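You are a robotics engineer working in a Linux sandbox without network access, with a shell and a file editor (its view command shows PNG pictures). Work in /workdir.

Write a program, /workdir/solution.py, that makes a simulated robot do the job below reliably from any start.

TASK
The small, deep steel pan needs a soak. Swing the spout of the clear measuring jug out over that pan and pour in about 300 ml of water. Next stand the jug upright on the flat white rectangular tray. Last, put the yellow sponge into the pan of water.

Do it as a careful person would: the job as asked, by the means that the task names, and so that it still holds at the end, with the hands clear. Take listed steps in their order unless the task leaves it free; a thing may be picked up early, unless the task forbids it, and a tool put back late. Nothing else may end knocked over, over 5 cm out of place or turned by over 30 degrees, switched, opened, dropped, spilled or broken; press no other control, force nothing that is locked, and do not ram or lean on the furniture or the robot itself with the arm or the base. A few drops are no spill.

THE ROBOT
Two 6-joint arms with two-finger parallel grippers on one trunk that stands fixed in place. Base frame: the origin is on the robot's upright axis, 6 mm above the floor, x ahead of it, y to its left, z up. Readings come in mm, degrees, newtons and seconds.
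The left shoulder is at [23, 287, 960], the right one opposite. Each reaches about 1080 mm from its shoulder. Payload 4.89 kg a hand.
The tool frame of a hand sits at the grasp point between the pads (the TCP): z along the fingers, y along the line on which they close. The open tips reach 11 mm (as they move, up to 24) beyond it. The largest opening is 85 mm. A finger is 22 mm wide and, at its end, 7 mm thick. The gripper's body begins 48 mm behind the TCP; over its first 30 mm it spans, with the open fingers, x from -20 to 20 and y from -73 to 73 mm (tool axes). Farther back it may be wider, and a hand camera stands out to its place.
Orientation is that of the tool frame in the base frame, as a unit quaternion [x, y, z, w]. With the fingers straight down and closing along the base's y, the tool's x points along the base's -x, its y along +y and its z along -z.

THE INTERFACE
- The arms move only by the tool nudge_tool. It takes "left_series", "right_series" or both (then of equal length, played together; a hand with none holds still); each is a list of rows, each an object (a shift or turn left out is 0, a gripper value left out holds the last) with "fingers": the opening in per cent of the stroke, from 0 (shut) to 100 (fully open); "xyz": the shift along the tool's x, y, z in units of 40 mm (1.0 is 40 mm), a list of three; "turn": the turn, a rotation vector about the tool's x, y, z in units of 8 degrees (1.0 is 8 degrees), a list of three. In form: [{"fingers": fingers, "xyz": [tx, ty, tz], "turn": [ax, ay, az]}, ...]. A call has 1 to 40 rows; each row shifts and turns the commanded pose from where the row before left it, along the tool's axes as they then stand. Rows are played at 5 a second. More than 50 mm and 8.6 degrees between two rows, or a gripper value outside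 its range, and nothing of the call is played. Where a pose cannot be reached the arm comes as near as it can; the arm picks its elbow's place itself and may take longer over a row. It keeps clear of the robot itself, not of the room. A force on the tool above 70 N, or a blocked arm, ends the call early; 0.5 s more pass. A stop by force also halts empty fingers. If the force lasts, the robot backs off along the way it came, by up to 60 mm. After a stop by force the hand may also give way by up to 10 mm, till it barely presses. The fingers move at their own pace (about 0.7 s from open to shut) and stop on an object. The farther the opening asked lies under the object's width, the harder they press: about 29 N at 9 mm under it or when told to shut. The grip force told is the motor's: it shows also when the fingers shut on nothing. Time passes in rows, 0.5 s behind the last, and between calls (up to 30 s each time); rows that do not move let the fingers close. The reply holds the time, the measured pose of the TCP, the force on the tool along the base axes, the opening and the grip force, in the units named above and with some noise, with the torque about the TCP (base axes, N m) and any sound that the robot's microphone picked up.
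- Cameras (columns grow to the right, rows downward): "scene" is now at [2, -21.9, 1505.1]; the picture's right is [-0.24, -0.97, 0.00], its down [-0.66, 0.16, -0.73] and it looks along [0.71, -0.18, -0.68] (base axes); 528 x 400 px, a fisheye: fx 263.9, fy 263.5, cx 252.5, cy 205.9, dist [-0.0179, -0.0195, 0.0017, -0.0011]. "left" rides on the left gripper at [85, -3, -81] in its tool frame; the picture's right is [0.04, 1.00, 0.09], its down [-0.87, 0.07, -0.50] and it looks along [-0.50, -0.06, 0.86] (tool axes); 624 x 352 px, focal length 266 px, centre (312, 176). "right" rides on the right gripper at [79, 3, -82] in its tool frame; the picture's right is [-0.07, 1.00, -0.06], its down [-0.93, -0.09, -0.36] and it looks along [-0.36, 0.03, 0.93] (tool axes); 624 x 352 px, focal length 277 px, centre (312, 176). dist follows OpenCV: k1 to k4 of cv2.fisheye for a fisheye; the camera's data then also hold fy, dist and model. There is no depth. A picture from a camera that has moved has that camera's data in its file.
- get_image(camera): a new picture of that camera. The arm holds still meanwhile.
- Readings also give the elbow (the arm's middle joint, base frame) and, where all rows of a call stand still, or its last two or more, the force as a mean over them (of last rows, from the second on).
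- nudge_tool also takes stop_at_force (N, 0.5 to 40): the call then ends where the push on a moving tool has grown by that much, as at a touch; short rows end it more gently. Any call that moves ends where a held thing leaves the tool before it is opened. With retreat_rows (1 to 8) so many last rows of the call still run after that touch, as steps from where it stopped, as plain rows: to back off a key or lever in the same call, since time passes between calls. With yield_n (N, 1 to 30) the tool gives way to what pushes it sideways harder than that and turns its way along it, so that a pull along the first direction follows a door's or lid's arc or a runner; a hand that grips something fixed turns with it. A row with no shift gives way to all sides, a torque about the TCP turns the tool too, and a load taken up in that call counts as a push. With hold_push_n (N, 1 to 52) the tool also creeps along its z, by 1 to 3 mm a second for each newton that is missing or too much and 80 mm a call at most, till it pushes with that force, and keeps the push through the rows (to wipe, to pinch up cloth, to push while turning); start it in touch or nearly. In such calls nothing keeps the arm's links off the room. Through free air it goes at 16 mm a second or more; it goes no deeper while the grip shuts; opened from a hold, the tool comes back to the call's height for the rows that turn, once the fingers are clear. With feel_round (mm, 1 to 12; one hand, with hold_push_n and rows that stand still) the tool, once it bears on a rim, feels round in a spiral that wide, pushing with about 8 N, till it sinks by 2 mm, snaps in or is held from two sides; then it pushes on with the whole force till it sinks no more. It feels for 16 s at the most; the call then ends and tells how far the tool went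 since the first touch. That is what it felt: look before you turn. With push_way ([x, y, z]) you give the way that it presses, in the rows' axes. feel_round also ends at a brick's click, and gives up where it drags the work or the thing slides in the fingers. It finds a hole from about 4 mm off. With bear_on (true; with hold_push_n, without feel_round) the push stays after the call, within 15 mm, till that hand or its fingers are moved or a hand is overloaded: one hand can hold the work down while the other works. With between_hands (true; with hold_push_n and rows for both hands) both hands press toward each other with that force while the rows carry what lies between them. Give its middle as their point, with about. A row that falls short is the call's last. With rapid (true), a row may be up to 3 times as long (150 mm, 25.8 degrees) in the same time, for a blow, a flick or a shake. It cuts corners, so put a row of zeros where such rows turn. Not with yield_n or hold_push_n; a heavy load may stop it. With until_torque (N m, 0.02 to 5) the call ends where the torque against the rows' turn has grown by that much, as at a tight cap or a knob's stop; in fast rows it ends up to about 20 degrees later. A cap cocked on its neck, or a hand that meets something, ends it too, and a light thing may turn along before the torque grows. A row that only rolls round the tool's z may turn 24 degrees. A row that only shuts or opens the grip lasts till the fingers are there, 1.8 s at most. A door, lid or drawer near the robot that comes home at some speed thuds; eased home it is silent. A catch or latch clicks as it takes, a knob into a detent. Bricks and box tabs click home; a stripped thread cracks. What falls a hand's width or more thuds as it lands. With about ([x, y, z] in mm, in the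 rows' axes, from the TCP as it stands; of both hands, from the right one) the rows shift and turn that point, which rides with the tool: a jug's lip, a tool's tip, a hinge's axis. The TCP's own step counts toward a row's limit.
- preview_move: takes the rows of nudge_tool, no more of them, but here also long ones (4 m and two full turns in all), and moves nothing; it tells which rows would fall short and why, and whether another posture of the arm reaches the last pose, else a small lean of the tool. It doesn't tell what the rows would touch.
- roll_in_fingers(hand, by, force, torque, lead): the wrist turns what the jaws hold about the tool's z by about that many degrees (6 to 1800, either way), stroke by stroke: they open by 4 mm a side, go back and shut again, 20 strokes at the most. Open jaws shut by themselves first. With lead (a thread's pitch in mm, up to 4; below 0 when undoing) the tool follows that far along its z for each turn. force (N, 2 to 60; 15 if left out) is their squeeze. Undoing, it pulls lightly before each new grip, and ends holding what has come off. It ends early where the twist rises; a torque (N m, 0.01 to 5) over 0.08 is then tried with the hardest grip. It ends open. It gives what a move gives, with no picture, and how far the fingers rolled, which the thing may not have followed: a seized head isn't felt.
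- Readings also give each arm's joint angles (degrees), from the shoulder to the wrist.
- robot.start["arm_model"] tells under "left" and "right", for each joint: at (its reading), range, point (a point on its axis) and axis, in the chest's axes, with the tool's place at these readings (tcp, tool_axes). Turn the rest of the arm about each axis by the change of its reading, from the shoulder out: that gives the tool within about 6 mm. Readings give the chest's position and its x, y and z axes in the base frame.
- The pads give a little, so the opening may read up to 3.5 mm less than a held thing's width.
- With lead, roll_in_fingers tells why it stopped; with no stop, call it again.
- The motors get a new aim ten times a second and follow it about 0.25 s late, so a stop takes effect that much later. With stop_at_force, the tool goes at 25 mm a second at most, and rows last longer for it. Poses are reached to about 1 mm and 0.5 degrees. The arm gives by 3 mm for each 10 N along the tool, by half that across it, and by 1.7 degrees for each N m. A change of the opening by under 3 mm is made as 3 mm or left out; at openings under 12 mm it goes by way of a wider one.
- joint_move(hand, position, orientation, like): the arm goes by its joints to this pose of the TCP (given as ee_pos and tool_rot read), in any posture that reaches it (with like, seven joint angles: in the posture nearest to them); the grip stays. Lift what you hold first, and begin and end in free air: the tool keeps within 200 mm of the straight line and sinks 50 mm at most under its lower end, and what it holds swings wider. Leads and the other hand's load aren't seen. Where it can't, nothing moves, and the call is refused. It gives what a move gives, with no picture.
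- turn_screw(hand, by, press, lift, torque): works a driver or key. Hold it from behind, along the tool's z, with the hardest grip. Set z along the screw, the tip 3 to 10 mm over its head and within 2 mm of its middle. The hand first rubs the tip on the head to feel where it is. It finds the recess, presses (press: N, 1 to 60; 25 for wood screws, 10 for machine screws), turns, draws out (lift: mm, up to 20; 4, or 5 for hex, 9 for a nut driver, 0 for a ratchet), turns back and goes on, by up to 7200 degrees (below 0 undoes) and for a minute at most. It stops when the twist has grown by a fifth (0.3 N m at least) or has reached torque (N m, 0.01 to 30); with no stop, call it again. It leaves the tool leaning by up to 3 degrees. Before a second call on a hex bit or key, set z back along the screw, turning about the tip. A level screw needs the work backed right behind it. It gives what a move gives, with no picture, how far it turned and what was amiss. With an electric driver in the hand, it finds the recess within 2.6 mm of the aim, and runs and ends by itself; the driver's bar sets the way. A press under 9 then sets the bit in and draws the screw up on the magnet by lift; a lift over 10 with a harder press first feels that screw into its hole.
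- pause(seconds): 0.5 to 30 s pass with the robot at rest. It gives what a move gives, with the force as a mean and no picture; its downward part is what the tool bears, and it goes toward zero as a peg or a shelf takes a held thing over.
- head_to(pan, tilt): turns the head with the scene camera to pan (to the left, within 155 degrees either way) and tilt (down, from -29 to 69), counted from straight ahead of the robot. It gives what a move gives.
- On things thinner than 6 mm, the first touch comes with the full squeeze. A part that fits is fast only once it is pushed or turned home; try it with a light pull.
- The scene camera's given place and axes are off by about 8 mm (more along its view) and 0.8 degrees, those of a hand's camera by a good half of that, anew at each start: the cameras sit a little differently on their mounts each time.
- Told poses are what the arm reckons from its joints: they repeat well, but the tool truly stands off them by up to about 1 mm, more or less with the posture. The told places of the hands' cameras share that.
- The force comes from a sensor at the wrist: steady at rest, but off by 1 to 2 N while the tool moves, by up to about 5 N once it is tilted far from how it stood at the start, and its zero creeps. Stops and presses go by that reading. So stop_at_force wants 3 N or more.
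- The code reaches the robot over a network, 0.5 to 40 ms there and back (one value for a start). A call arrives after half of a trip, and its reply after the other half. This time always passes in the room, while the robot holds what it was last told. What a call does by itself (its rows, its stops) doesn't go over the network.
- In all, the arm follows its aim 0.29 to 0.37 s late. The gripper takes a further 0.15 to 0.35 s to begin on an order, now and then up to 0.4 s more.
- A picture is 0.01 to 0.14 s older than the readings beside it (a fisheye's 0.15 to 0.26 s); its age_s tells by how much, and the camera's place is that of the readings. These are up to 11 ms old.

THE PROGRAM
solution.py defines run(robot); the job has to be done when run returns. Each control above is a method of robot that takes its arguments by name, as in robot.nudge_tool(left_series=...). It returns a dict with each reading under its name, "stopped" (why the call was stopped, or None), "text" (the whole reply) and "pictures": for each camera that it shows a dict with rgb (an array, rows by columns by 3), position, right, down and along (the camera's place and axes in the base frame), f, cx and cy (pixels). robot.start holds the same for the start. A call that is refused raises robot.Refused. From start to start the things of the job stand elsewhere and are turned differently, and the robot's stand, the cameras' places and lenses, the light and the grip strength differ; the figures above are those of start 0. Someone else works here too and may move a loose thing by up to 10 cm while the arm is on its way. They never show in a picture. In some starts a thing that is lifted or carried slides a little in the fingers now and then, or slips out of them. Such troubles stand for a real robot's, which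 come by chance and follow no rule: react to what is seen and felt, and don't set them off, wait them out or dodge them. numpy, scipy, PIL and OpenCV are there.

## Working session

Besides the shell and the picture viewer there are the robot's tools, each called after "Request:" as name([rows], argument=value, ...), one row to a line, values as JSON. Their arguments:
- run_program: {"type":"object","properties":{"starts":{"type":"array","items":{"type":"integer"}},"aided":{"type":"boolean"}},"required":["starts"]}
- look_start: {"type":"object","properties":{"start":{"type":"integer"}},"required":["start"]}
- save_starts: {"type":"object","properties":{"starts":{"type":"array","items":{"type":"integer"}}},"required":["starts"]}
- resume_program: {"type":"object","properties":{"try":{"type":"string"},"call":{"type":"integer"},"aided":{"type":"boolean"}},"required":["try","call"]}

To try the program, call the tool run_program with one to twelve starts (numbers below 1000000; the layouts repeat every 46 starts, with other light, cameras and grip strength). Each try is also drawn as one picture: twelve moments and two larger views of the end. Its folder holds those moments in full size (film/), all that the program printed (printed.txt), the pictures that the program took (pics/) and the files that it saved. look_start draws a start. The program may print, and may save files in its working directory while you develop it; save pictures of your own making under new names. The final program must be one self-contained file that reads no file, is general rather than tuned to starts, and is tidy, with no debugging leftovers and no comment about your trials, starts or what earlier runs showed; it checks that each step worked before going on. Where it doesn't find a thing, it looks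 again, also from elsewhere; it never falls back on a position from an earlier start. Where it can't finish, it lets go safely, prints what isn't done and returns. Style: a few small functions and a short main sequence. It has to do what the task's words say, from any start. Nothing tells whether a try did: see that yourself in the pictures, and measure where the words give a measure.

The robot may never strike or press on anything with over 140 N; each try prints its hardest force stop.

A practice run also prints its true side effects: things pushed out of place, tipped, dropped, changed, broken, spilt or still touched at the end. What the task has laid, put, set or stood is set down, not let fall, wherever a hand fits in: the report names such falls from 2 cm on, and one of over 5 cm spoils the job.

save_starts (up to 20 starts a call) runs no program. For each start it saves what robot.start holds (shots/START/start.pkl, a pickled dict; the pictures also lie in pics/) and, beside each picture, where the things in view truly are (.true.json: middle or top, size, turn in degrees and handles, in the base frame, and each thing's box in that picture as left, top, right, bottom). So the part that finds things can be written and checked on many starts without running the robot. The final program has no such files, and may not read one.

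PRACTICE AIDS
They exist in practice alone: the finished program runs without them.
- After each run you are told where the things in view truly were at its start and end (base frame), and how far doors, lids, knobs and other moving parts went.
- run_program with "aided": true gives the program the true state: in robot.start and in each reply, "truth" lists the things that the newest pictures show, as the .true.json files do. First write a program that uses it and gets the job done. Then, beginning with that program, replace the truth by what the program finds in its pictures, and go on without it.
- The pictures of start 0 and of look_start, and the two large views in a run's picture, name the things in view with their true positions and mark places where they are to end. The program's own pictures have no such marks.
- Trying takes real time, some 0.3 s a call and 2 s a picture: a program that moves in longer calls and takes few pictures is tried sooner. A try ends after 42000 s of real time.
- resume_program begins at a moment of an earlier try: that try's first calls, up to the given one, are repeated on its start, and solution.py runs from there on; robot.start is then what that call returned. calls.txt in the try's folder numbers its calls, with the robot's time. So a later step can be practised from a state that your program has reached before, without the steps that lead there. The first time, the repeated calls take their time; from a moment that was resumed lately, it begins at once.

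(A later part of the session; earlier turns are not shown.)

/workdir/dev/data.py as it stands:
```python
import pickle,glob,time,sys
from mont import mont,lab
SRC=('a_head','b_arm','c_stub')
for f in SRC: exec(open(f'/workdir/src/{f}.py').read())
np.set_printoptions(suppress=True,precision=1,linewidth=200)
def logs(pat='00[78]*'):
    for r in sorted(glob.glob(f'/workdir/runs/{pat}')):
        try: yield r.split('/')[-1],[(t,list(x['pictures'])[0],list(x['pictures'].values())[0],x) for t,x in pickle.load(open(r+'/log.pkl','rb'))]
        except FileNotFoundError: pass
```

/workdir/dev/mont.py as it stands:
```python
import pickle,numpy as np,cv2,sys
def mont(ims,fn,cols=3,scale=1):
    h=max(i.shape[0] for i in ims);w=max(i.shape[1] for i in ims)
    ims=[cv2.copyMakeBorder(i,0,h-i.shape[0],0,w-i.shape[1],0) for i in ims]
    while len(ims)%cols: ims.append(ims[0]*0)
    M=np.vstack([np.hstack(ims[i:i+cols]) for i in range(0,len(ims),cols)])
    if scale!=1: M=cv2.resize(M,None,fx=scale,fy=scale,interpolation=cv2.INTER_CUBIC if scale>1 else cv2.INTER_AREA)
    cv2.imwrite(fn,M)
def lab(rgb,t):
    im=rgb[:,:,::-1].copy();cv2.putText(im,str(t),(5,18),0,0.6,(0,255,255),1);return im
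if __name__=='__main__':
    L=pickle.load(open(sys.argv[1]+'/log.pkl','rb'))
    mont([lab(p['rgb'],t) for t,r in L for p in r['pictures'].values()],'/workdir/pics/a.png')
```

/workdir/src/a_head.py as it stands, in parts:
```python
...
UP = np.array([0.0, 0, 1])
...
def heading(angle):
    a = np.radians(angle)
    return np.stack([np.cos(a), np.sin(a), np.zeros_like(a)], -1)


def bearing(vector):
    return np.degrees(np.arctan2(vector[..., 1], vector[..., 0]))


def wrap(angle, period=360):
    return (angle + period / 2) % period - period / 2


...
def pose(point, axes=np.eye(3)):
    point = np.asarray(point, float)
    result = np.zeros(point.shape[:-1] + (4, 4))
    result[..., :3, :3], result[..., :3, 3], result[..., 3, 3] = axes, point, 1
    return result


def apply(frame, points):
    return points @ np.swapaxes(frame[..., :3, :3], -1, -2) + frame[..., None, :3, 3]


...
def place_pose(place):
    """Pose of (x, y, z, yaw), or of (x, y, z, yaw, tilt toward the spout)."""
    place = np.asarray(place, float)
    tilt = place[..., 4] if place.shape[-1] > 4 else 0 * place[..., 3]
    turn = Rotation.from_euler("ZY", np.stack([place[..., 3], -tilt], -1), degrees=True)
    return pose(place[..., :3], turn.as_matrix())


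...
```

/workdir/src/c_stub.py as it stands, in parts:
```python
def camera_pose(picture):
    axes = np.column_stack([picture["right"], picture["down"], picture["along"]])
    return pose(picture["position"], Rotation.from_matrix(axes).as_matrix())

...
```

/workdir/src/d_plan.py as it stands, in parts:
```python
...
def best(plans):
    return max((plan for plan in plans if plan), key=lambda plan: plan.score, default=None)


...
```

View /workdir/pics/a.png

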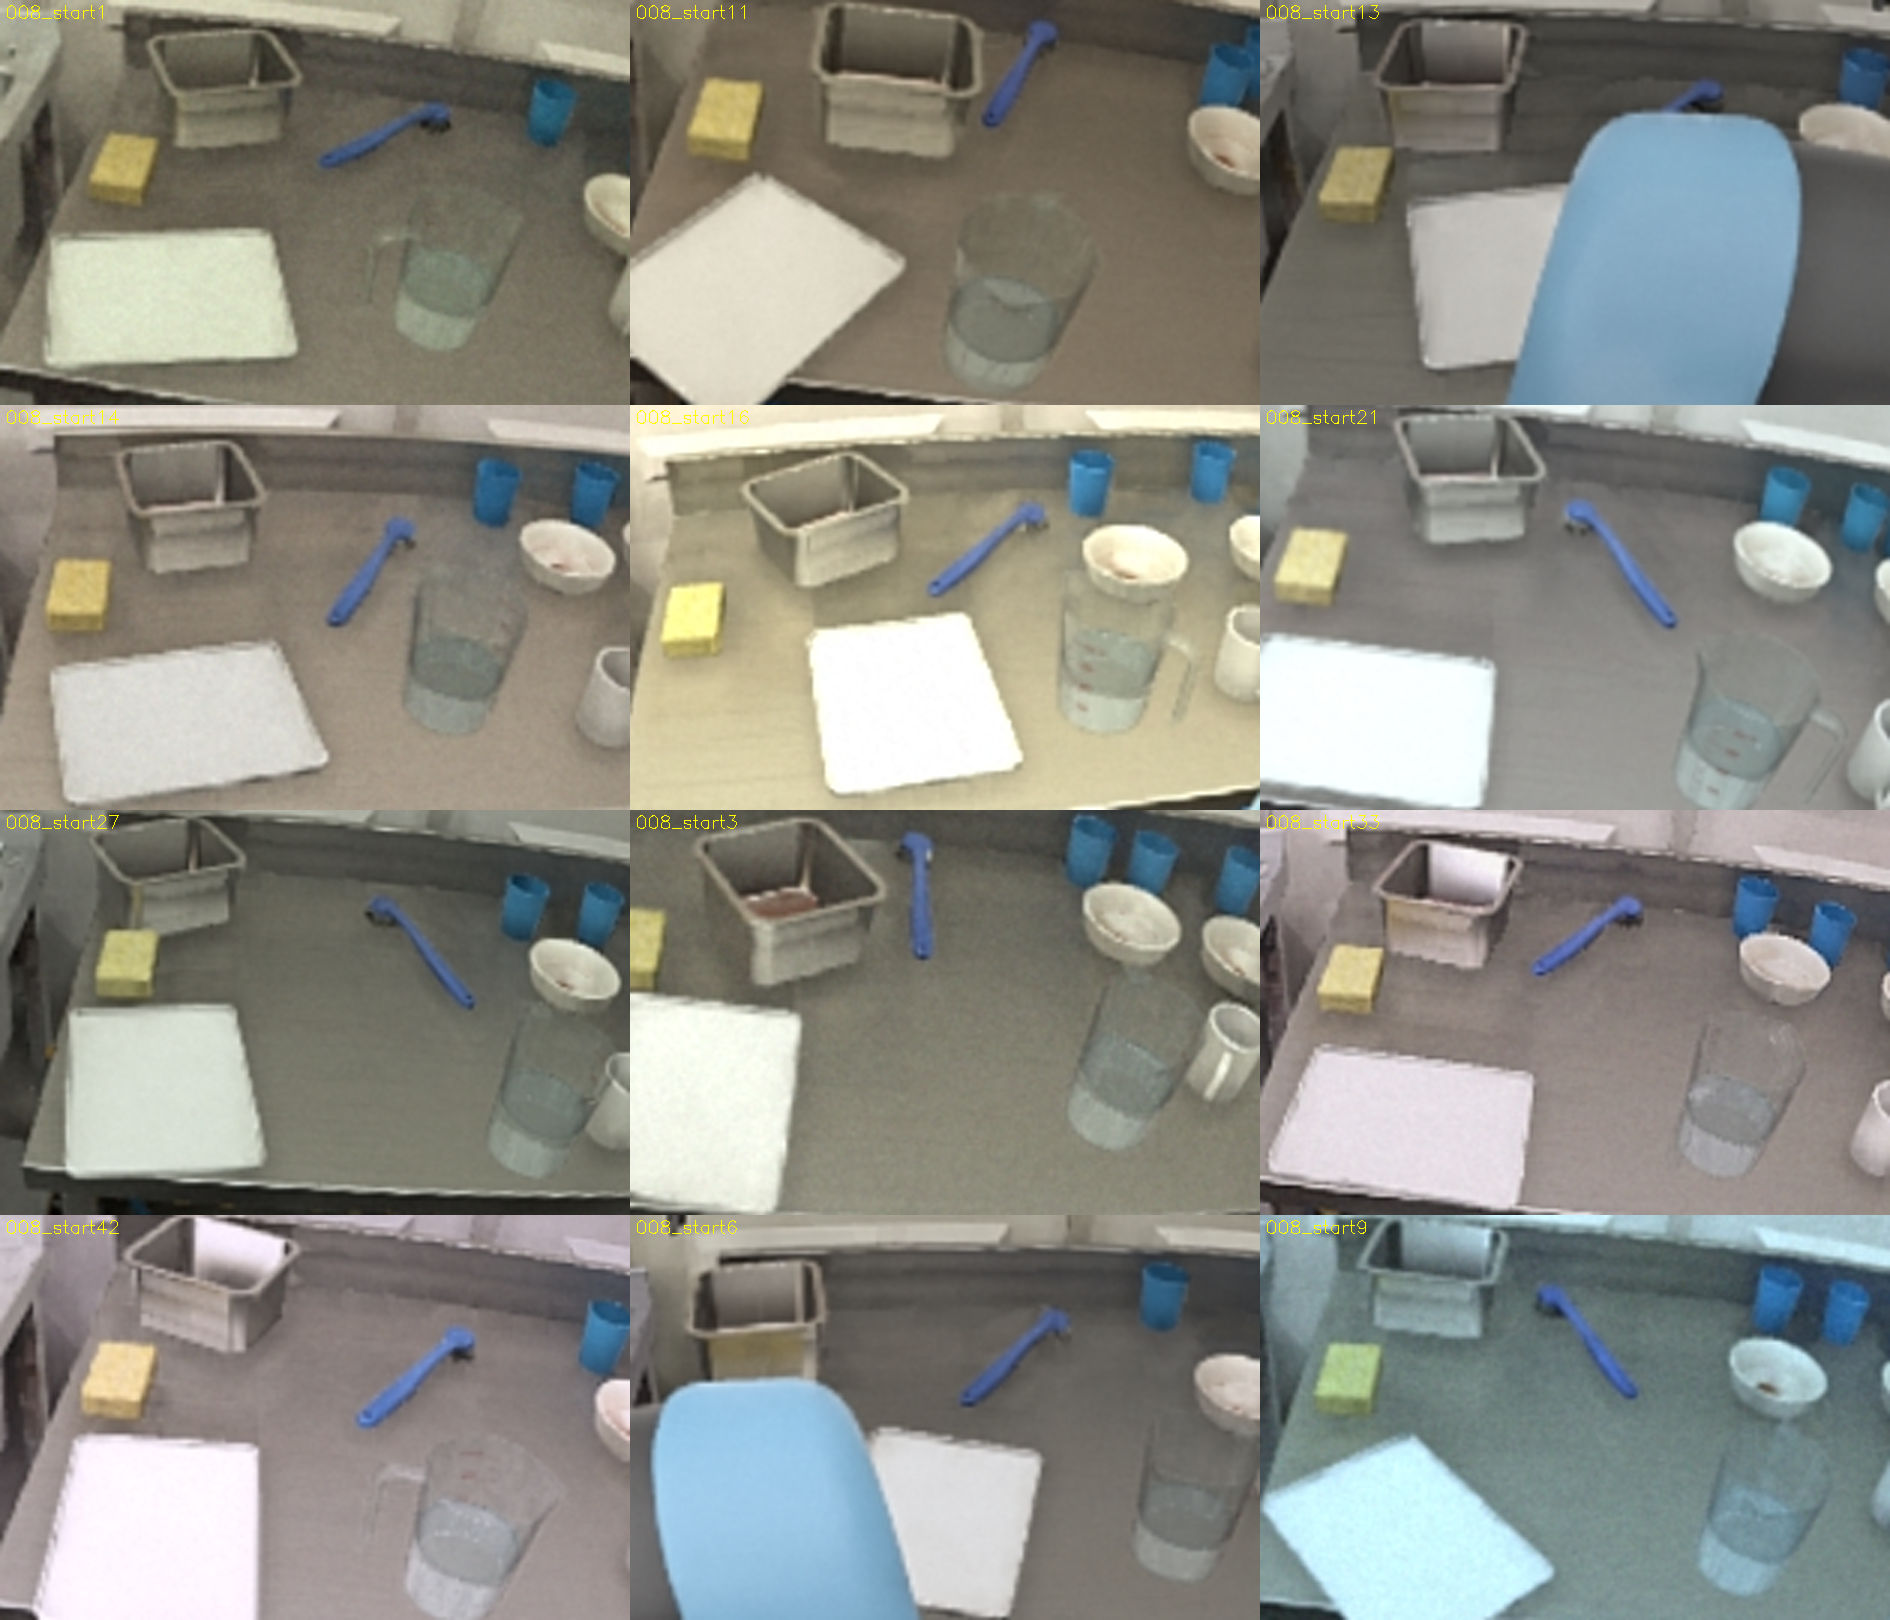

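View /workdir/pics/b.png

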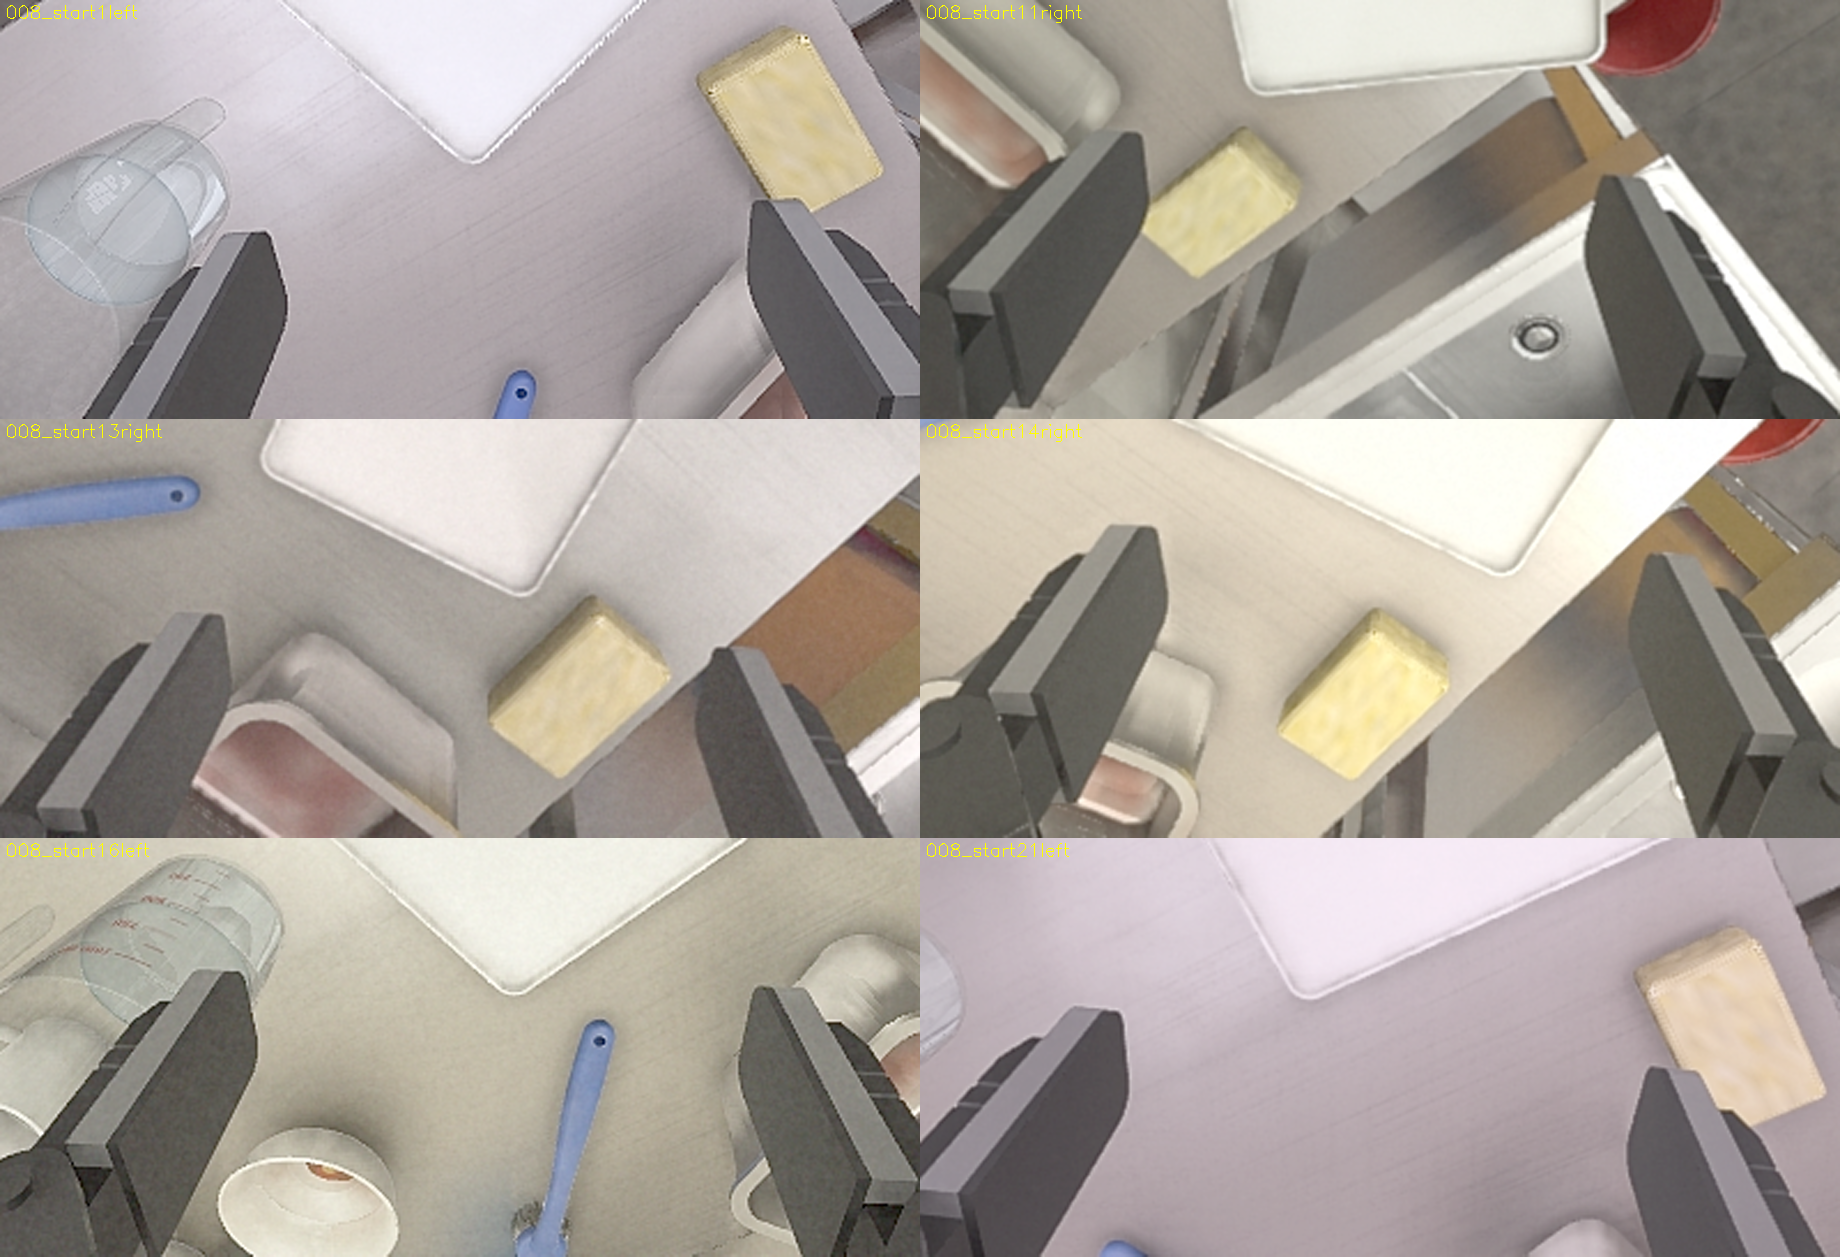

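```bash
cd /workdir; cat > dev/stub.py <<'E'
def true_places(things):
    out={}
    for t in things:
        n=t['name']
        if 'corners' in t:
            c=np.array(t['corners']); e=max((c[1]-c[0]+c[2]-c[3],c[2]-c[1]+c[3]-c[0]),key=np.linalg.norm)
            b=bearing(np.array(t['centre'])); out['sponge' if 'sponge' in n else n]=np.array([*t['centre'][:2],t['top_z']-35,b+wrap(bearing(e)-b,180)])
        elif 'foot_top_z' in t:
            p=np.array([*t['centre'][:2],t['foot_top_z'][0],t['yaw']],float)
            if 'jug' in n:
                p[:3]-=16.5*heading(t['yaw']); out['jug']=p
            elif 'small pan' in n: out['pan']=p
            elif 'white tray' in n: out['tray']=p
            else: out[n]=p
    return out
E
rm src/c_stub.py
cat > src/c_see.py <<'E'
# ---------------------------------------------------------------- seeing

def camera_pose(picture):
    axes = np.column_stack([picture["right"], picture["down"], picture["along"]])
    return pose(picture["position"], Rotation.from_matrix(axes).as_matrix())


class View:
    """A picture with its camera, its colours and the directions of its edges, however faint."""

    def __init__(self, picture, lens_shift=(0, 0, 0)):
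        self.picture, self.pose = picture, camera_pose(picture) @ pose(lens_shift)
        opponents = np.array([[1, 1, 1], [3, -3, 0], [1.5, 1.5, -3]]) / 3      # light, red, yellow
        colour = (np.log(picture["rgb"] + 15.0) @ opponents.T).astype(np.float32)
        self.colour = cv2.GaussianBlur(colour, (0, 0), 0.7)
        slope = cv2.Sobel(self.colour, -1, 1, 0) + 1j * cv2.Sobel(self.colour, -1, 0, 1)
        slope /= np.median(np.abs(slope), axis=(0, 1)) + 0.004
        field = (slope ** 2).sum(-1) / ((np.abs(slope) ** 2).sum(-1) + NOISE)
        field = np.dstack([field.real, field.imag]).astype(np.float32)
        self.edges = {blur: cv2.GaussianBlur(field, (0, 0), blur) for blur in (1, 2, 4)}

    def project(self, points):
        """Pixels, as complex numbers, of points in the camera's frame."""
        lens, side, depth = self.picture, points[..., 0] + 1j * points[..., 1], points[..., 2]
        if lens.get("model") != "fisheye":
            return lens["f"] * side / np.maximum(depth, 1) + complex(lens["cx"] - 0.5, lens["cy"] - 0.5)
        off_axis = np.abs(side) + 1e-6
        angle = np.arctan2(off_axis, depth)
        side *= angle * np.polyval([*lens["dist"][::-1], 1], angle ** 2) / off_axis
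        return lens["f"] * side.real + lens["cx"] + 1j * (lens["fy"] * side.imag + lens["cy"])

    def pixels(self, frames, points):
        return self.project(apply((np.linalg.inv(self.pose) @ frames).astype(np.float32), np.float32(points)))

    def support(self, frames, segments, blur):
        """How well the picture's edges run along short segments (..., 2, 3) given in these frames."""
        a, b = (self.pixels(frames, segments[..., end, :]) for end in (0, 1))
        way = (b - a) ** 2 / (np.abs(b - a) ** 2 + 1e-6)
        field = sample(self.edges[blur], (a + b) / 2)
        return -field[..., 0] * way.real - field[..., 1] * way.imag


NOISE = 10


def sample(image, pixels):
    return cv2.remap(image, np.float32(pixels.real), np.float32(pixels.imag), cv2.INTER_LINEAR)


def strokes(corners, count):
    """A line through corners, cut into segments of one length."""
    corners = np.asarray(corners, float)
    along = np.cumsum([0, *np.linalg.norm(np.diff(corners, axis=0), axis=1)])
    points = np.column_stack([np.interp(np.linspace(0, along[-1], count + 1), along, c) for c in corners.T])
    return np.stack([points[:-1], points[1:]], 1)


def ring(shape, height, count):
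    """Segments round a level rounded rectangle."""
    way = heading(np.arange(2.5, 363, 5))
    return strokes(np.sign(way) * np.subtract(shape, shape[2]) + way * shape[2] + UP * height, count)


def both_sides(segments):
    return np.concatenate([segments, segments * [1, -1, 1]])


def climb(score, guess, spread, steps, seeds, blur):
    """The values within spread of a guess that score best. steps: rows that each move a pixel's worth."""
    dice = np.random.default_rng(0)
    values = guess + spread * dice.uniform(-1, 1, (seeds, len(guess)))
    values[0] = guess
    scores = np.concatenate([score(part, blur) for part in np.array_split(values, seeds // 2000 + 1)])
    for keep, size in zip((120, 80, 50, 30, 20, 12, 8, 5, 3, 2, 1, 1), np.geomspace(blur, 0.25, 12)):
        values = values[np.argsort(-scores)[:keep], None]
        trials = values + size * dice.normal(size=(keep, 10 + 300 // keep, len(guess))) @ steps
        leaps = np.where(dice.integers(len(guess), size=trials.shape[:2] + (1,)) == np.arange(len(guess)),
                         guess + spread * dice.uniform(-1, 1, trials.shape), values)
        trials[:, ::3], trials[:, :1] = leaps[:, ::3], values
        trials = np.clip(trials, guess - spread, guess + spread)
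        scores = score(trials.reshape(-1, len(guess)), 4 if size > 2.5 else 2 if size > 1.2 else 1).reshape(keep, -1)
        values, scores = trials[np.arange(keep), scores.argmax(1)], scores.max(1)
    return values[0], scores[0]


E
cd dev; sed -i "s/^SRC=.*/SRC=('a_head','b_arm','c_see','..\/dev\/stub')/" data.py
cat > t3.py <<'E'
from data import *
PADS=both_sides(np.concatenate([strokes([[11,42.6,-26.5],[11,42.6,7],[7,42.6,11],[-7,42.6,11],[-11,42.6,7],[-11,42.6,-26.5]],30),strokes([[11,50,-26.5],[11,50,7]],10),strokes([[10,43,10],[10,50,10]],5),strokes([[11,43,-26.5],[11,50,-26.5]],4)]))
ims=[];acc=[]
for r,L in logs():
    out=[]
    for t,c,p,x in L:
        if t in('jugtop','pan','tray','sponge','pan2'):
            v=View(p);F=x['tool'][c];t0=time.time()
            d,s=climb(lambda d,b:v.support(F@pose(d),PADS,b).mean(-1),np.zeros(3),np.array([20,20,28.]),np.eye(3)*.5,4000,4)
            out.append(f"{c[0]}{d}{s:.2f}")
            if t=='tray':
                im=cv2.resize((255*(p['rgb'][170:,100:500]/255)**.6).astype(np.uint8),None,fx=2.3,fy=2.3,interpolation=cv2.INTER_CUBIC)
                for q in v.pixels(F@pose(d),PADS.mean(1)): cv2.circle(im,(int((q.real+.5-100)*2.3),int((q.imag+.5-170)*2.3)),1,(255,0,0),-1)
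                ims.append(lab(im,r))
    print(r,*out,round(time.time()-t0,2))
mont(ims[:6],'../pics/a.png',2)
E
python3 t3.py
```

```text
007_start0 r[-2.6 -6.9  2.6]0.53 r[-2.5 -7.2  2.4]0.67 r[-2.5 -6.8  2. ]0.51 r[-2.4 -6.8  1.9]0.67 r[-2.2 -7.1  2.3]0.53 0.04
007_start20 r[ 0.8 -1.8 -1.5]0.57 l[ 5.7  3.4 -1.1]0.58 l[ 5.4  3.2 -1.4]0.50 l[ 5.7  3.5 -1. ]0.60 l[ 5.8  3.2 -1.3]0.49 0.04
007_start22 r[-2.5 -6.6  9.6]0.64 l[ 4.7  1.8 -1.3]0.67 l[ 7.1  2.1 -3.5]0.56 l[ 4.3  2.1 -1.5]0.64 l[ 4.5  2.4 -1.8]0.56 0.05
008_start1 r[ 1.4  3.2 -4.5]0.56 l[ 4.6  2.4 -0.9]0.50 l[ 4.3  2.2 -1. ]0.47 l[ 4.1  1.9 -0.9]0.48 l[ 3.8  2.2 -0.6]0.54 l[ 3.9  2.4 -0.4]0.48 0.05
008_start11 r[ 5.2 -1.2 -2.2]0.61 r[ 5.3 -1.4 -2.3]0.62 r[ 7.6 -1.3 -3.8]0.55 r[ 7.3 -1.6 -4.1]0.60 l[ 1.3  0.7 -1.4]0.50 l[-1.3  0.1 -1.1]0.49 0.04
008_start13 r[-1.4  0.4 -4. ]0.46 r[-1.4  0.1 -4.7]0.46 r[-1.4  0.5 -4.1]0.44 r[-1.1  0.3 -3.9]0.45 r[-1.7  0.4 -3.6]0.48 r[-1.6  0.7 -4. ]0.44 0.05
008_start14 r[-4.2 -0.6  3.3]0.64 r[-4.6 -0.8  3.2]0.65 r[-4.3 -0.5  3.3]0.60 r[-4.4 -0.8  3.2]0.65 l[-2.6  0.7  6.3]0.54 l[-1.4  1.2  5.6]0.46 0.05
008_start16 r[-1.3 -5.3  4.2]0.64 l[-1.7  0.1  3.6]0.56 l[-1.5  0.2  3.4]0.49 l[-1.7 -0.2  3.7]0.49 r[-1.4 -5.5  5.3]0.59 r[-1.9 -5.4  5.3]0.59 0.05
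008_start21 r[ 1.4 -1.8 -3.8]0.60 l[0.3 1.1 1.4]0.57 l[0.4 1.3 1.3]0.48 l[1.8 1.9 0.9]0.48 l[0.5 1.1 1.4]0.54 l[0.4 1.6 0.8]0.49 0.05
008_start27 r[  0.7  -0.5 -13.8]0.36 l[ 4.2  1.8 -9.9]0.46 l[ 4.1  1.9 -9.7]0.42 l[  4.5   2.  -10.4]0.45 l[  4.4   1.9 -10. ]0.45 l[ 4.4  1.9 -9.6]0.40 0.05
008_start3 r[0.1 3.7 7.1]0.63 r[-0.3  3.2  7.1]0.59 r[-0.1  4.1  6.9]0.64 r[-0.3  3.4  7. ]0.63 l[6.2 4.  5.6]0.66 l[6.2 4.3 5.5]0.61 0.05
008_start33 r[-5.4 -4.1  5.1]0.59 l[ 1.3  5.  -1. ]0.62 l[ 1.1  5.1 -0.9]0.54 l[ 1.6  5.  -0. ]0.57 l[ 1.4  5.  -0.8]0.59 l[ 1.5  5.  -0.8]0.52 0.05
008_start42 r[ 1.1 -1.4  3. ]0.62 l[ 6.3 -4.  -8.2]0.52 l[ 6.2 -3.8 -8.9]0.51 l[ 6.4 -4.2 -8.9]0.47 l[ 6.6 -3.8 -8.8]0.55 l[ 6.2 -4.3 -8.7]0.51 0.05
008_start6 l[2.4 0.2 1.5]0.50 l[ 5.3  1.  -0.4]0.49 l[2.5 0.5 1.4]0.48 l[2.4 0.3 1.1]0.51 l[4.7 0.7 0.4]0.49 l[2.4 0.2 1.9]0.48 0.05
008_start9 r[ 0.1 -5.9 -7.3]0.43 r[-0.7 -5.1 -6.6]0.52 r[-0.4 -5.1 -7.6]0.43 r[ 0.1 -5.7 -7.3]0.44 r[-0.9 -5.3 -6.8]0.54 r[-1.  -5.3 -6.7]0.38 0.05
```

View /workdir/pics/a.png

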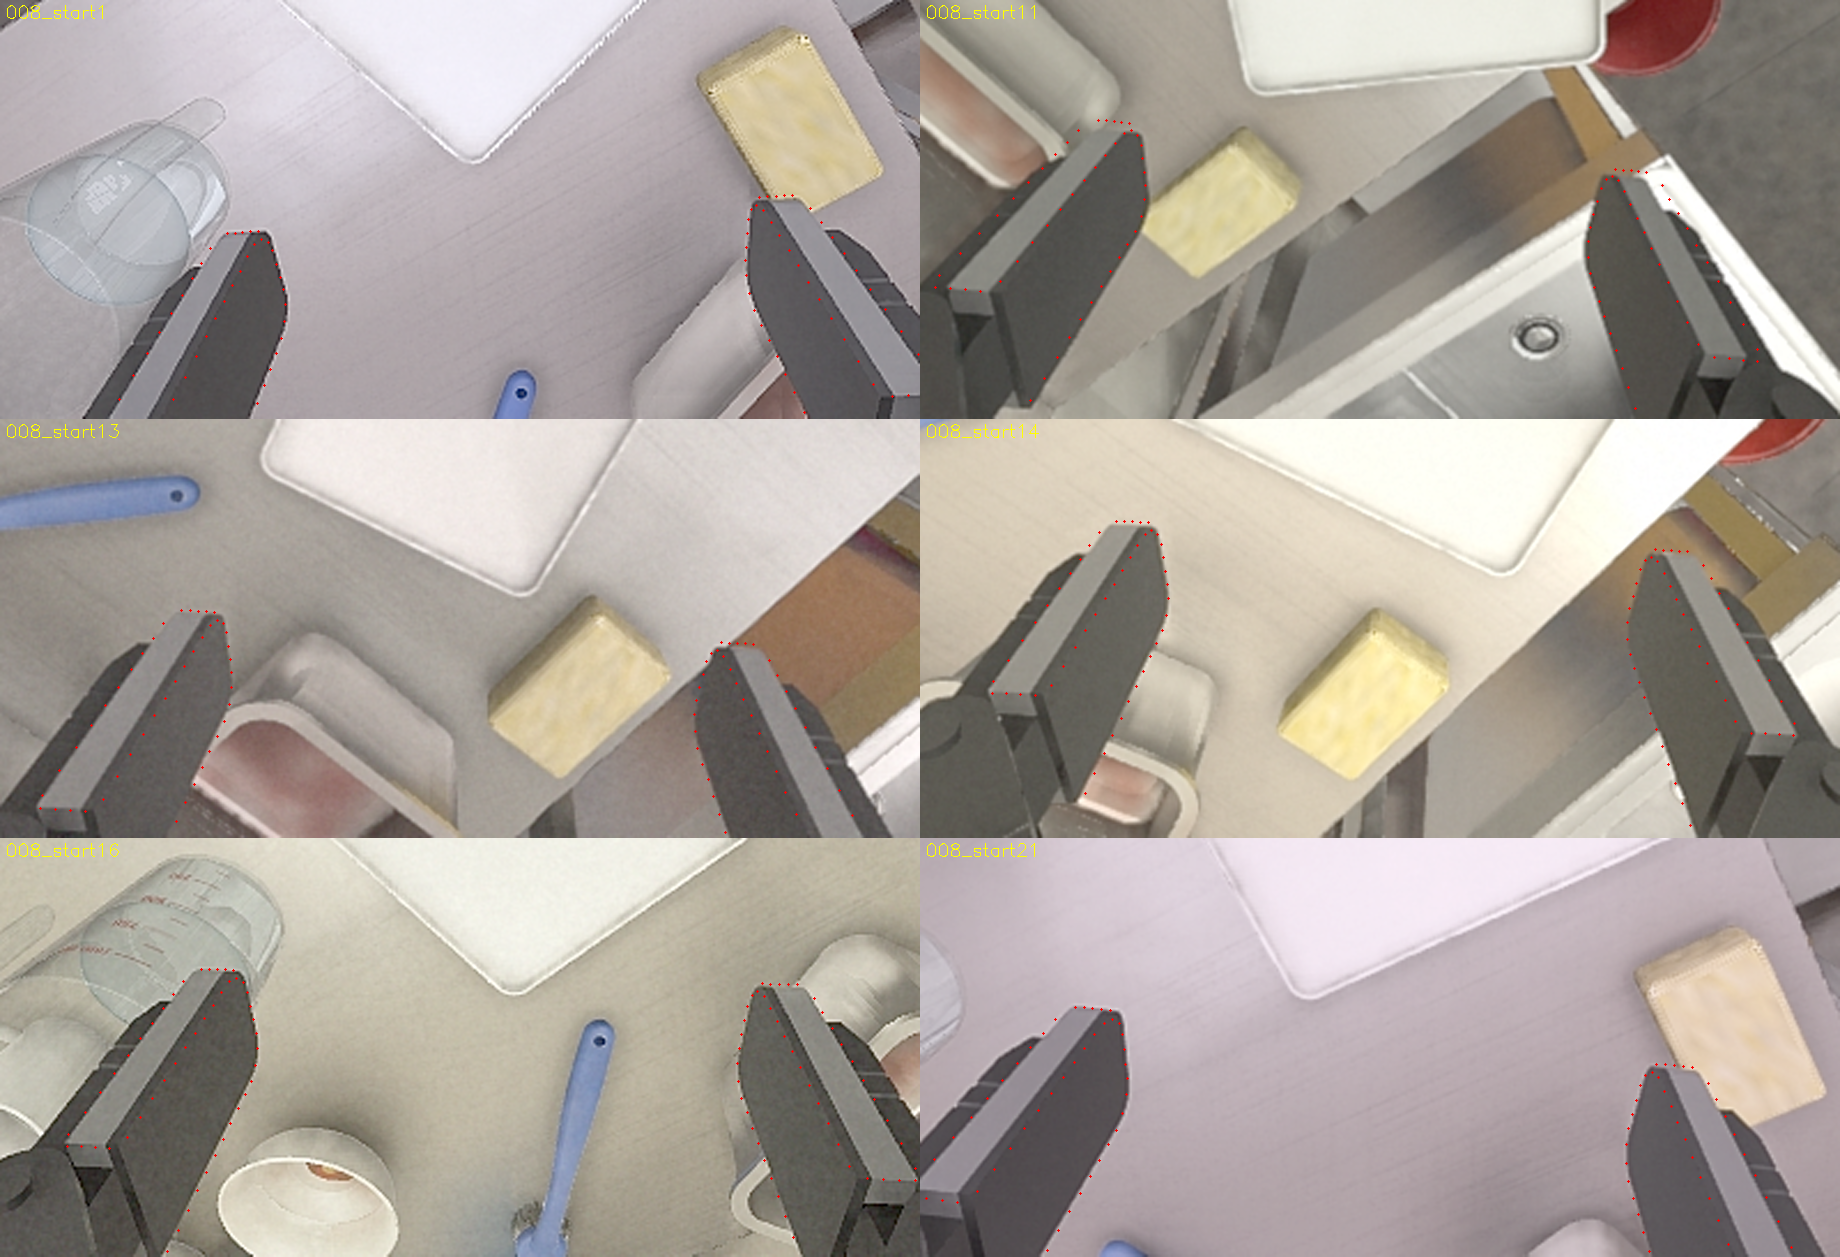

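```bash
cd /workdir/dev; cat > t4.py <<'E'
from data import *
from scipy.optimize import minimize
def pads(q):
    w,yo,z0,z1,cx,cz,yi=q
    return both_sides(np.concatenate([strokes([[w-cx,42.6,z1],[-w+cx,42.6,z1],[-w,42.6,z1-cz],[-w,42.6,z0]],18),strokes([[w,yi,z0],[w,yi,z1-cz]],8),strokes([[w,yo,z0],[w,yo,z1-cz]],8),strokes([[w,43.5,z1-cz],[w,yo-1,z1-cz]],6),strokes([[w,44.5,z0],[w,yo-1,z0]],6)]))
V=[]
for r,L in logs():
    for t,c,p,x in L:
        if t in('tray','sponge'): V.append((View(p),x['tool'][c]))
q=np.array([11,50,-26.5,11,3,3,44.])
for it in range(8):
    P=pads(q);D=[climb(lambda d,b:v.support(F@pose(d),P,b).mean(-1),np.zeros(3),np.array([20,20,28.]),np.eye(3)*.5,4000,4) for v,F in V]
    def cost(z):
        qq=q.copy();qq[[0,1,2,4,5,6]]+=z[:6];P=pads(qq)
        return -np.mean([v.support((F@pose(d+z[6:]))[None],P,1).mean() for (v,F),(d,s) in zip(V,D)])
    z=minimize(cost,np.zeros(9),method='Nelder-Mead',options=dict(initial_simplex=np.vstack([np.zeros(9),np.eye(9)*.7]),maxfev=400)).x
    q[[0,1,2,4,5,6]]+=z[:6]
    print(q,np.mean([s for d,s in D]),np.mean([d for d,s in D],0),np.std([d for d,s in D],0))
# averaged canonical picture
acc=[]
for plane in ('y','x'):
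    A,B=np.meshgrid(np.arange(-35,20,.0625),np.arange(-20,20,.0625))
    P=np.stack([B,0*A+42.6,A] if plane=='y' else [0*A+q[0],B+45,A],-1)
    m=np.mean([sample(v.colour,v.pixels(F@pose(d),P))[...,0] for (v,F),(d,s) in zip(V,D) if v.picture['f']<275],0)
    im=cv2.cvtColor(cv2.normalize(m,None,0,255,cv2.NORM_MINMAX).astype(np.uint8),cv2.COLOR_GRAY2BGR);im[::80,::4]=im[::4,::80]=(0,0,255);acc.append(im)
mont(acc,'../pics/a.png',2)
E
python3 t4.py
```

```text
[ 10.8  49.2 -26.3  11.    3.7   3.2  44.1] 0.62622905 [ 1.7  0.2 -1.1] [3.  3.3 4.9]
[ 10.9  49.1 -26.3  11.    3.7   3.3  44. ] 0.7021702 [ 2.2  0.2 -1.4] [3.  3.3 4.8]
[ 10.9  49.1 -26.4  11.    3.7   3.3  44. ] 0.70252293 [ 2.3  0.2 -1.4] [3.  3.3 4.8]
[ 10.9  49.  -26.4  11.    3.8   3.4  44. ] 0.7026862 [ 2.3  0.2 -1.4] [3.  3.3 4.8]
[ 10.9  49.  -26.3  11.    3.8   3.4  43.9] 0.7029906 [ 2.3  0.2 -1.4] [3.  3.3 4.8]
[ 10.9  49.  -26.3  11.    3.8   3.4  43.9] 0.70306927 [ 2.3  0.2 -1.4] [3.  3.3 4.8]
[ 11.   49.  -26.3  11.    3.7   3.4  43.9] 0.70321316 [ 2.4  0.2 -1.4] [3.  3.3 4.8]
[ 11.   49.  -26.3  11.    3.8   3.4  43.9] 0.7032933 [ 2.4  0.2 -1.4] [3.  3.2 4.9]
```

View /workdir/pics/a.png

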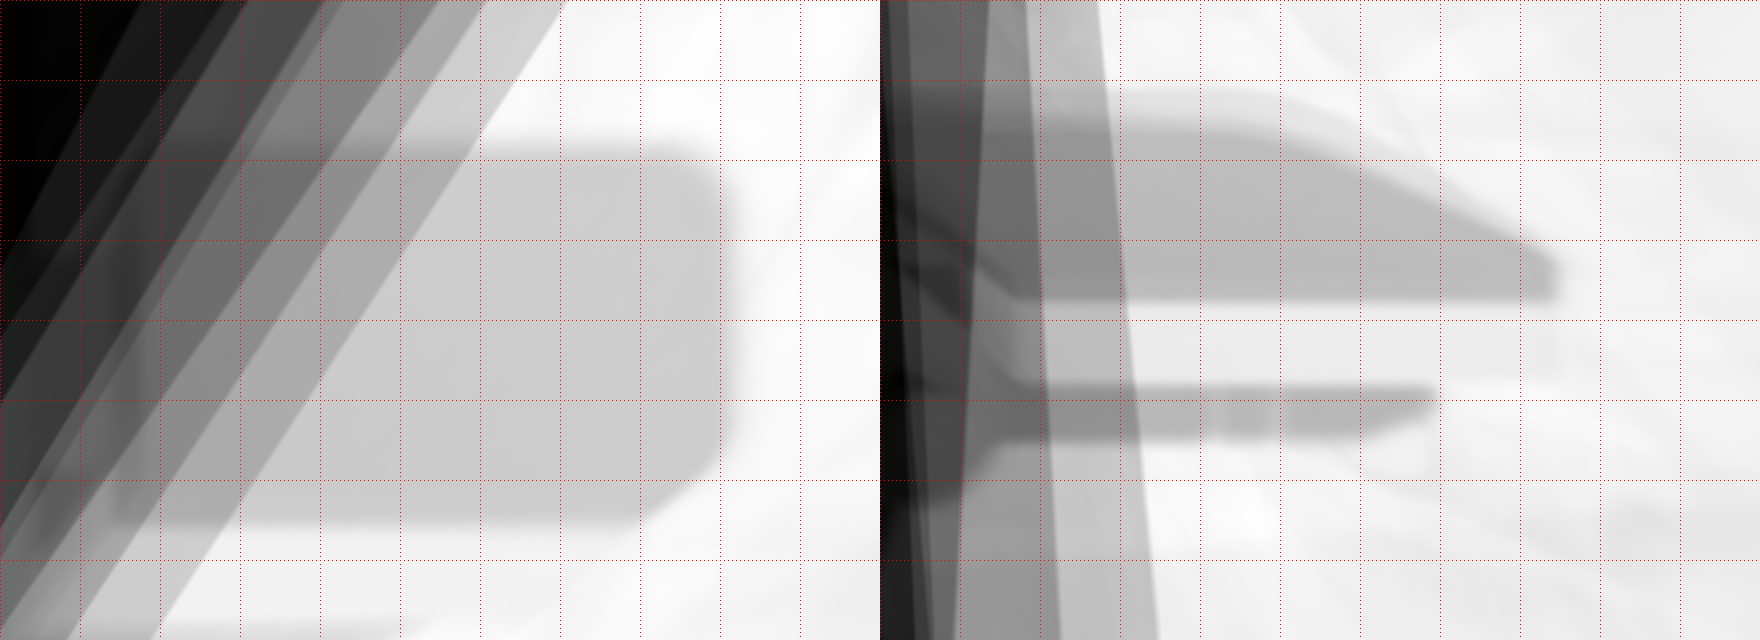

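```bash
cd /workdir/dev; cat >> ../src/c_see.py <<'E'
PADS = both_sides(np.concatenate([          # edges of the open fingers' pads in the tool frame
    strokes([[7.3, 42.6, 11], [-7.3, 42.6, 11], [-11, 42.6, 7.6], [-11, 42.6, -26.3]], 18),
    strokes([[11, 43.9, -26.3], [11, 43.9, 7.6]], 8), strokes([[11, 49, -26.3], [11, 49, 7.6]], 8),
    strokes([[11, 43.5, 7.6], [11, 48, 7.6]], 6), strokes([[11, 44.5, -26.3], [11, 48, -26.3]], 6)]))


def lens_error(picture, mount):
    """How far a hand's camera sits from its told place, judged by the open fingers in its picture."""
    view = View(picture)
    return climb(lambda shifts, blur: view.support(view.pose @ pose(-shifts) @ np.linalg.inv(mount), PADS, blur).mean(-1),
                 np.zeros(3), np.array([18, 18, 28]), np.diag([0.4, 0.4, 0.8]), 6000, 4)


E
cat >> data.py <<'E'
def cal(L):
    S={'scene':np.zeros(3)};Q={}
    for t,c,p,x in L:
        if c!='scene' and x['width'][c]>84:
            d,s=lens_error(p,np.linalg.inv(x['tool'][c])@camera_pose(p))
            if s>Q.get(c,0): S[c],Q[c]=d,s
    return S
def views(tags,pat='00[78]*'):
    for r,L in logs(pat):
        S=cal(L)
        for t,c,p,x in L:
            if t in tags: yield r,t,View(p,S[c]),x
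def grid(m,s,a0,b0,g=10):
    lo,hi=np.percentile(m,[1,99]);im=np.clip((m-lo)/(hi-lo)*255,0,255).astype(np.uint8)
    if im.ndim==2: im=cv2.cvtColor(im,cv2.COLOR_GRAY2BGR)
    for a in range(-400,400,g):
        for b in range(-400,400,g): cv2.circle(im,(int((a-a0)*s),int((b-b0)*s)),2 if a%50==0 and b%50==0 else 0,(0,0,255),-1)
    return im
E
cat > t5.py <<'E'
from data import *
V=list(views(('jugtop','pan','tray','sponge','pre','pan2')))
def avg(tags,name,plane,h,ar,br,s=3):
    A,B=np.meshgrid(np.arange(*ar,1/s),np.arange(*br,1/s));P=np.stack([A,B,0*A+h] if plane=='z' else [A,0*A+h,B],-1)
    m=np.mean([np.linalg.norm(sample(v.edges[1],v.pixels(place_pose(x['T'][name]),P)),axis=-1) for r,t,v,x in V if t in tags],0)
    return grid(m,s,ar[0],br[0])
ims=[avg(['jugtop'],'jug','z',145,(-90,120),(-80,80)),avg(['jugtop'],'jug','z',130,(-90,120),(-80,80)),avg(['jugtop','pre'],'jug','z',0,(-90,120),(-80,80)),avg(['pre'],'jug','y',0,(-90,120),(-10,160)),
 avg(['pan','pan2'],'pan','z',100,(-105,105),(-100,100)),avg(['pan'],'pan','z',3,(-105,105),(-100,100)),avg(['tray'],'tray','z',12,(-150,150),(-150,150),2),avg(['sponge'],'sponge','z',35,(-70,70),(-60,60),4),avg(['sponge'],'sponge','z',0,(-70,70),(-60,60),4)]
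mont(ims,'../pics/a.png')
E
python3 t5.py
```

```text
(no output)
```

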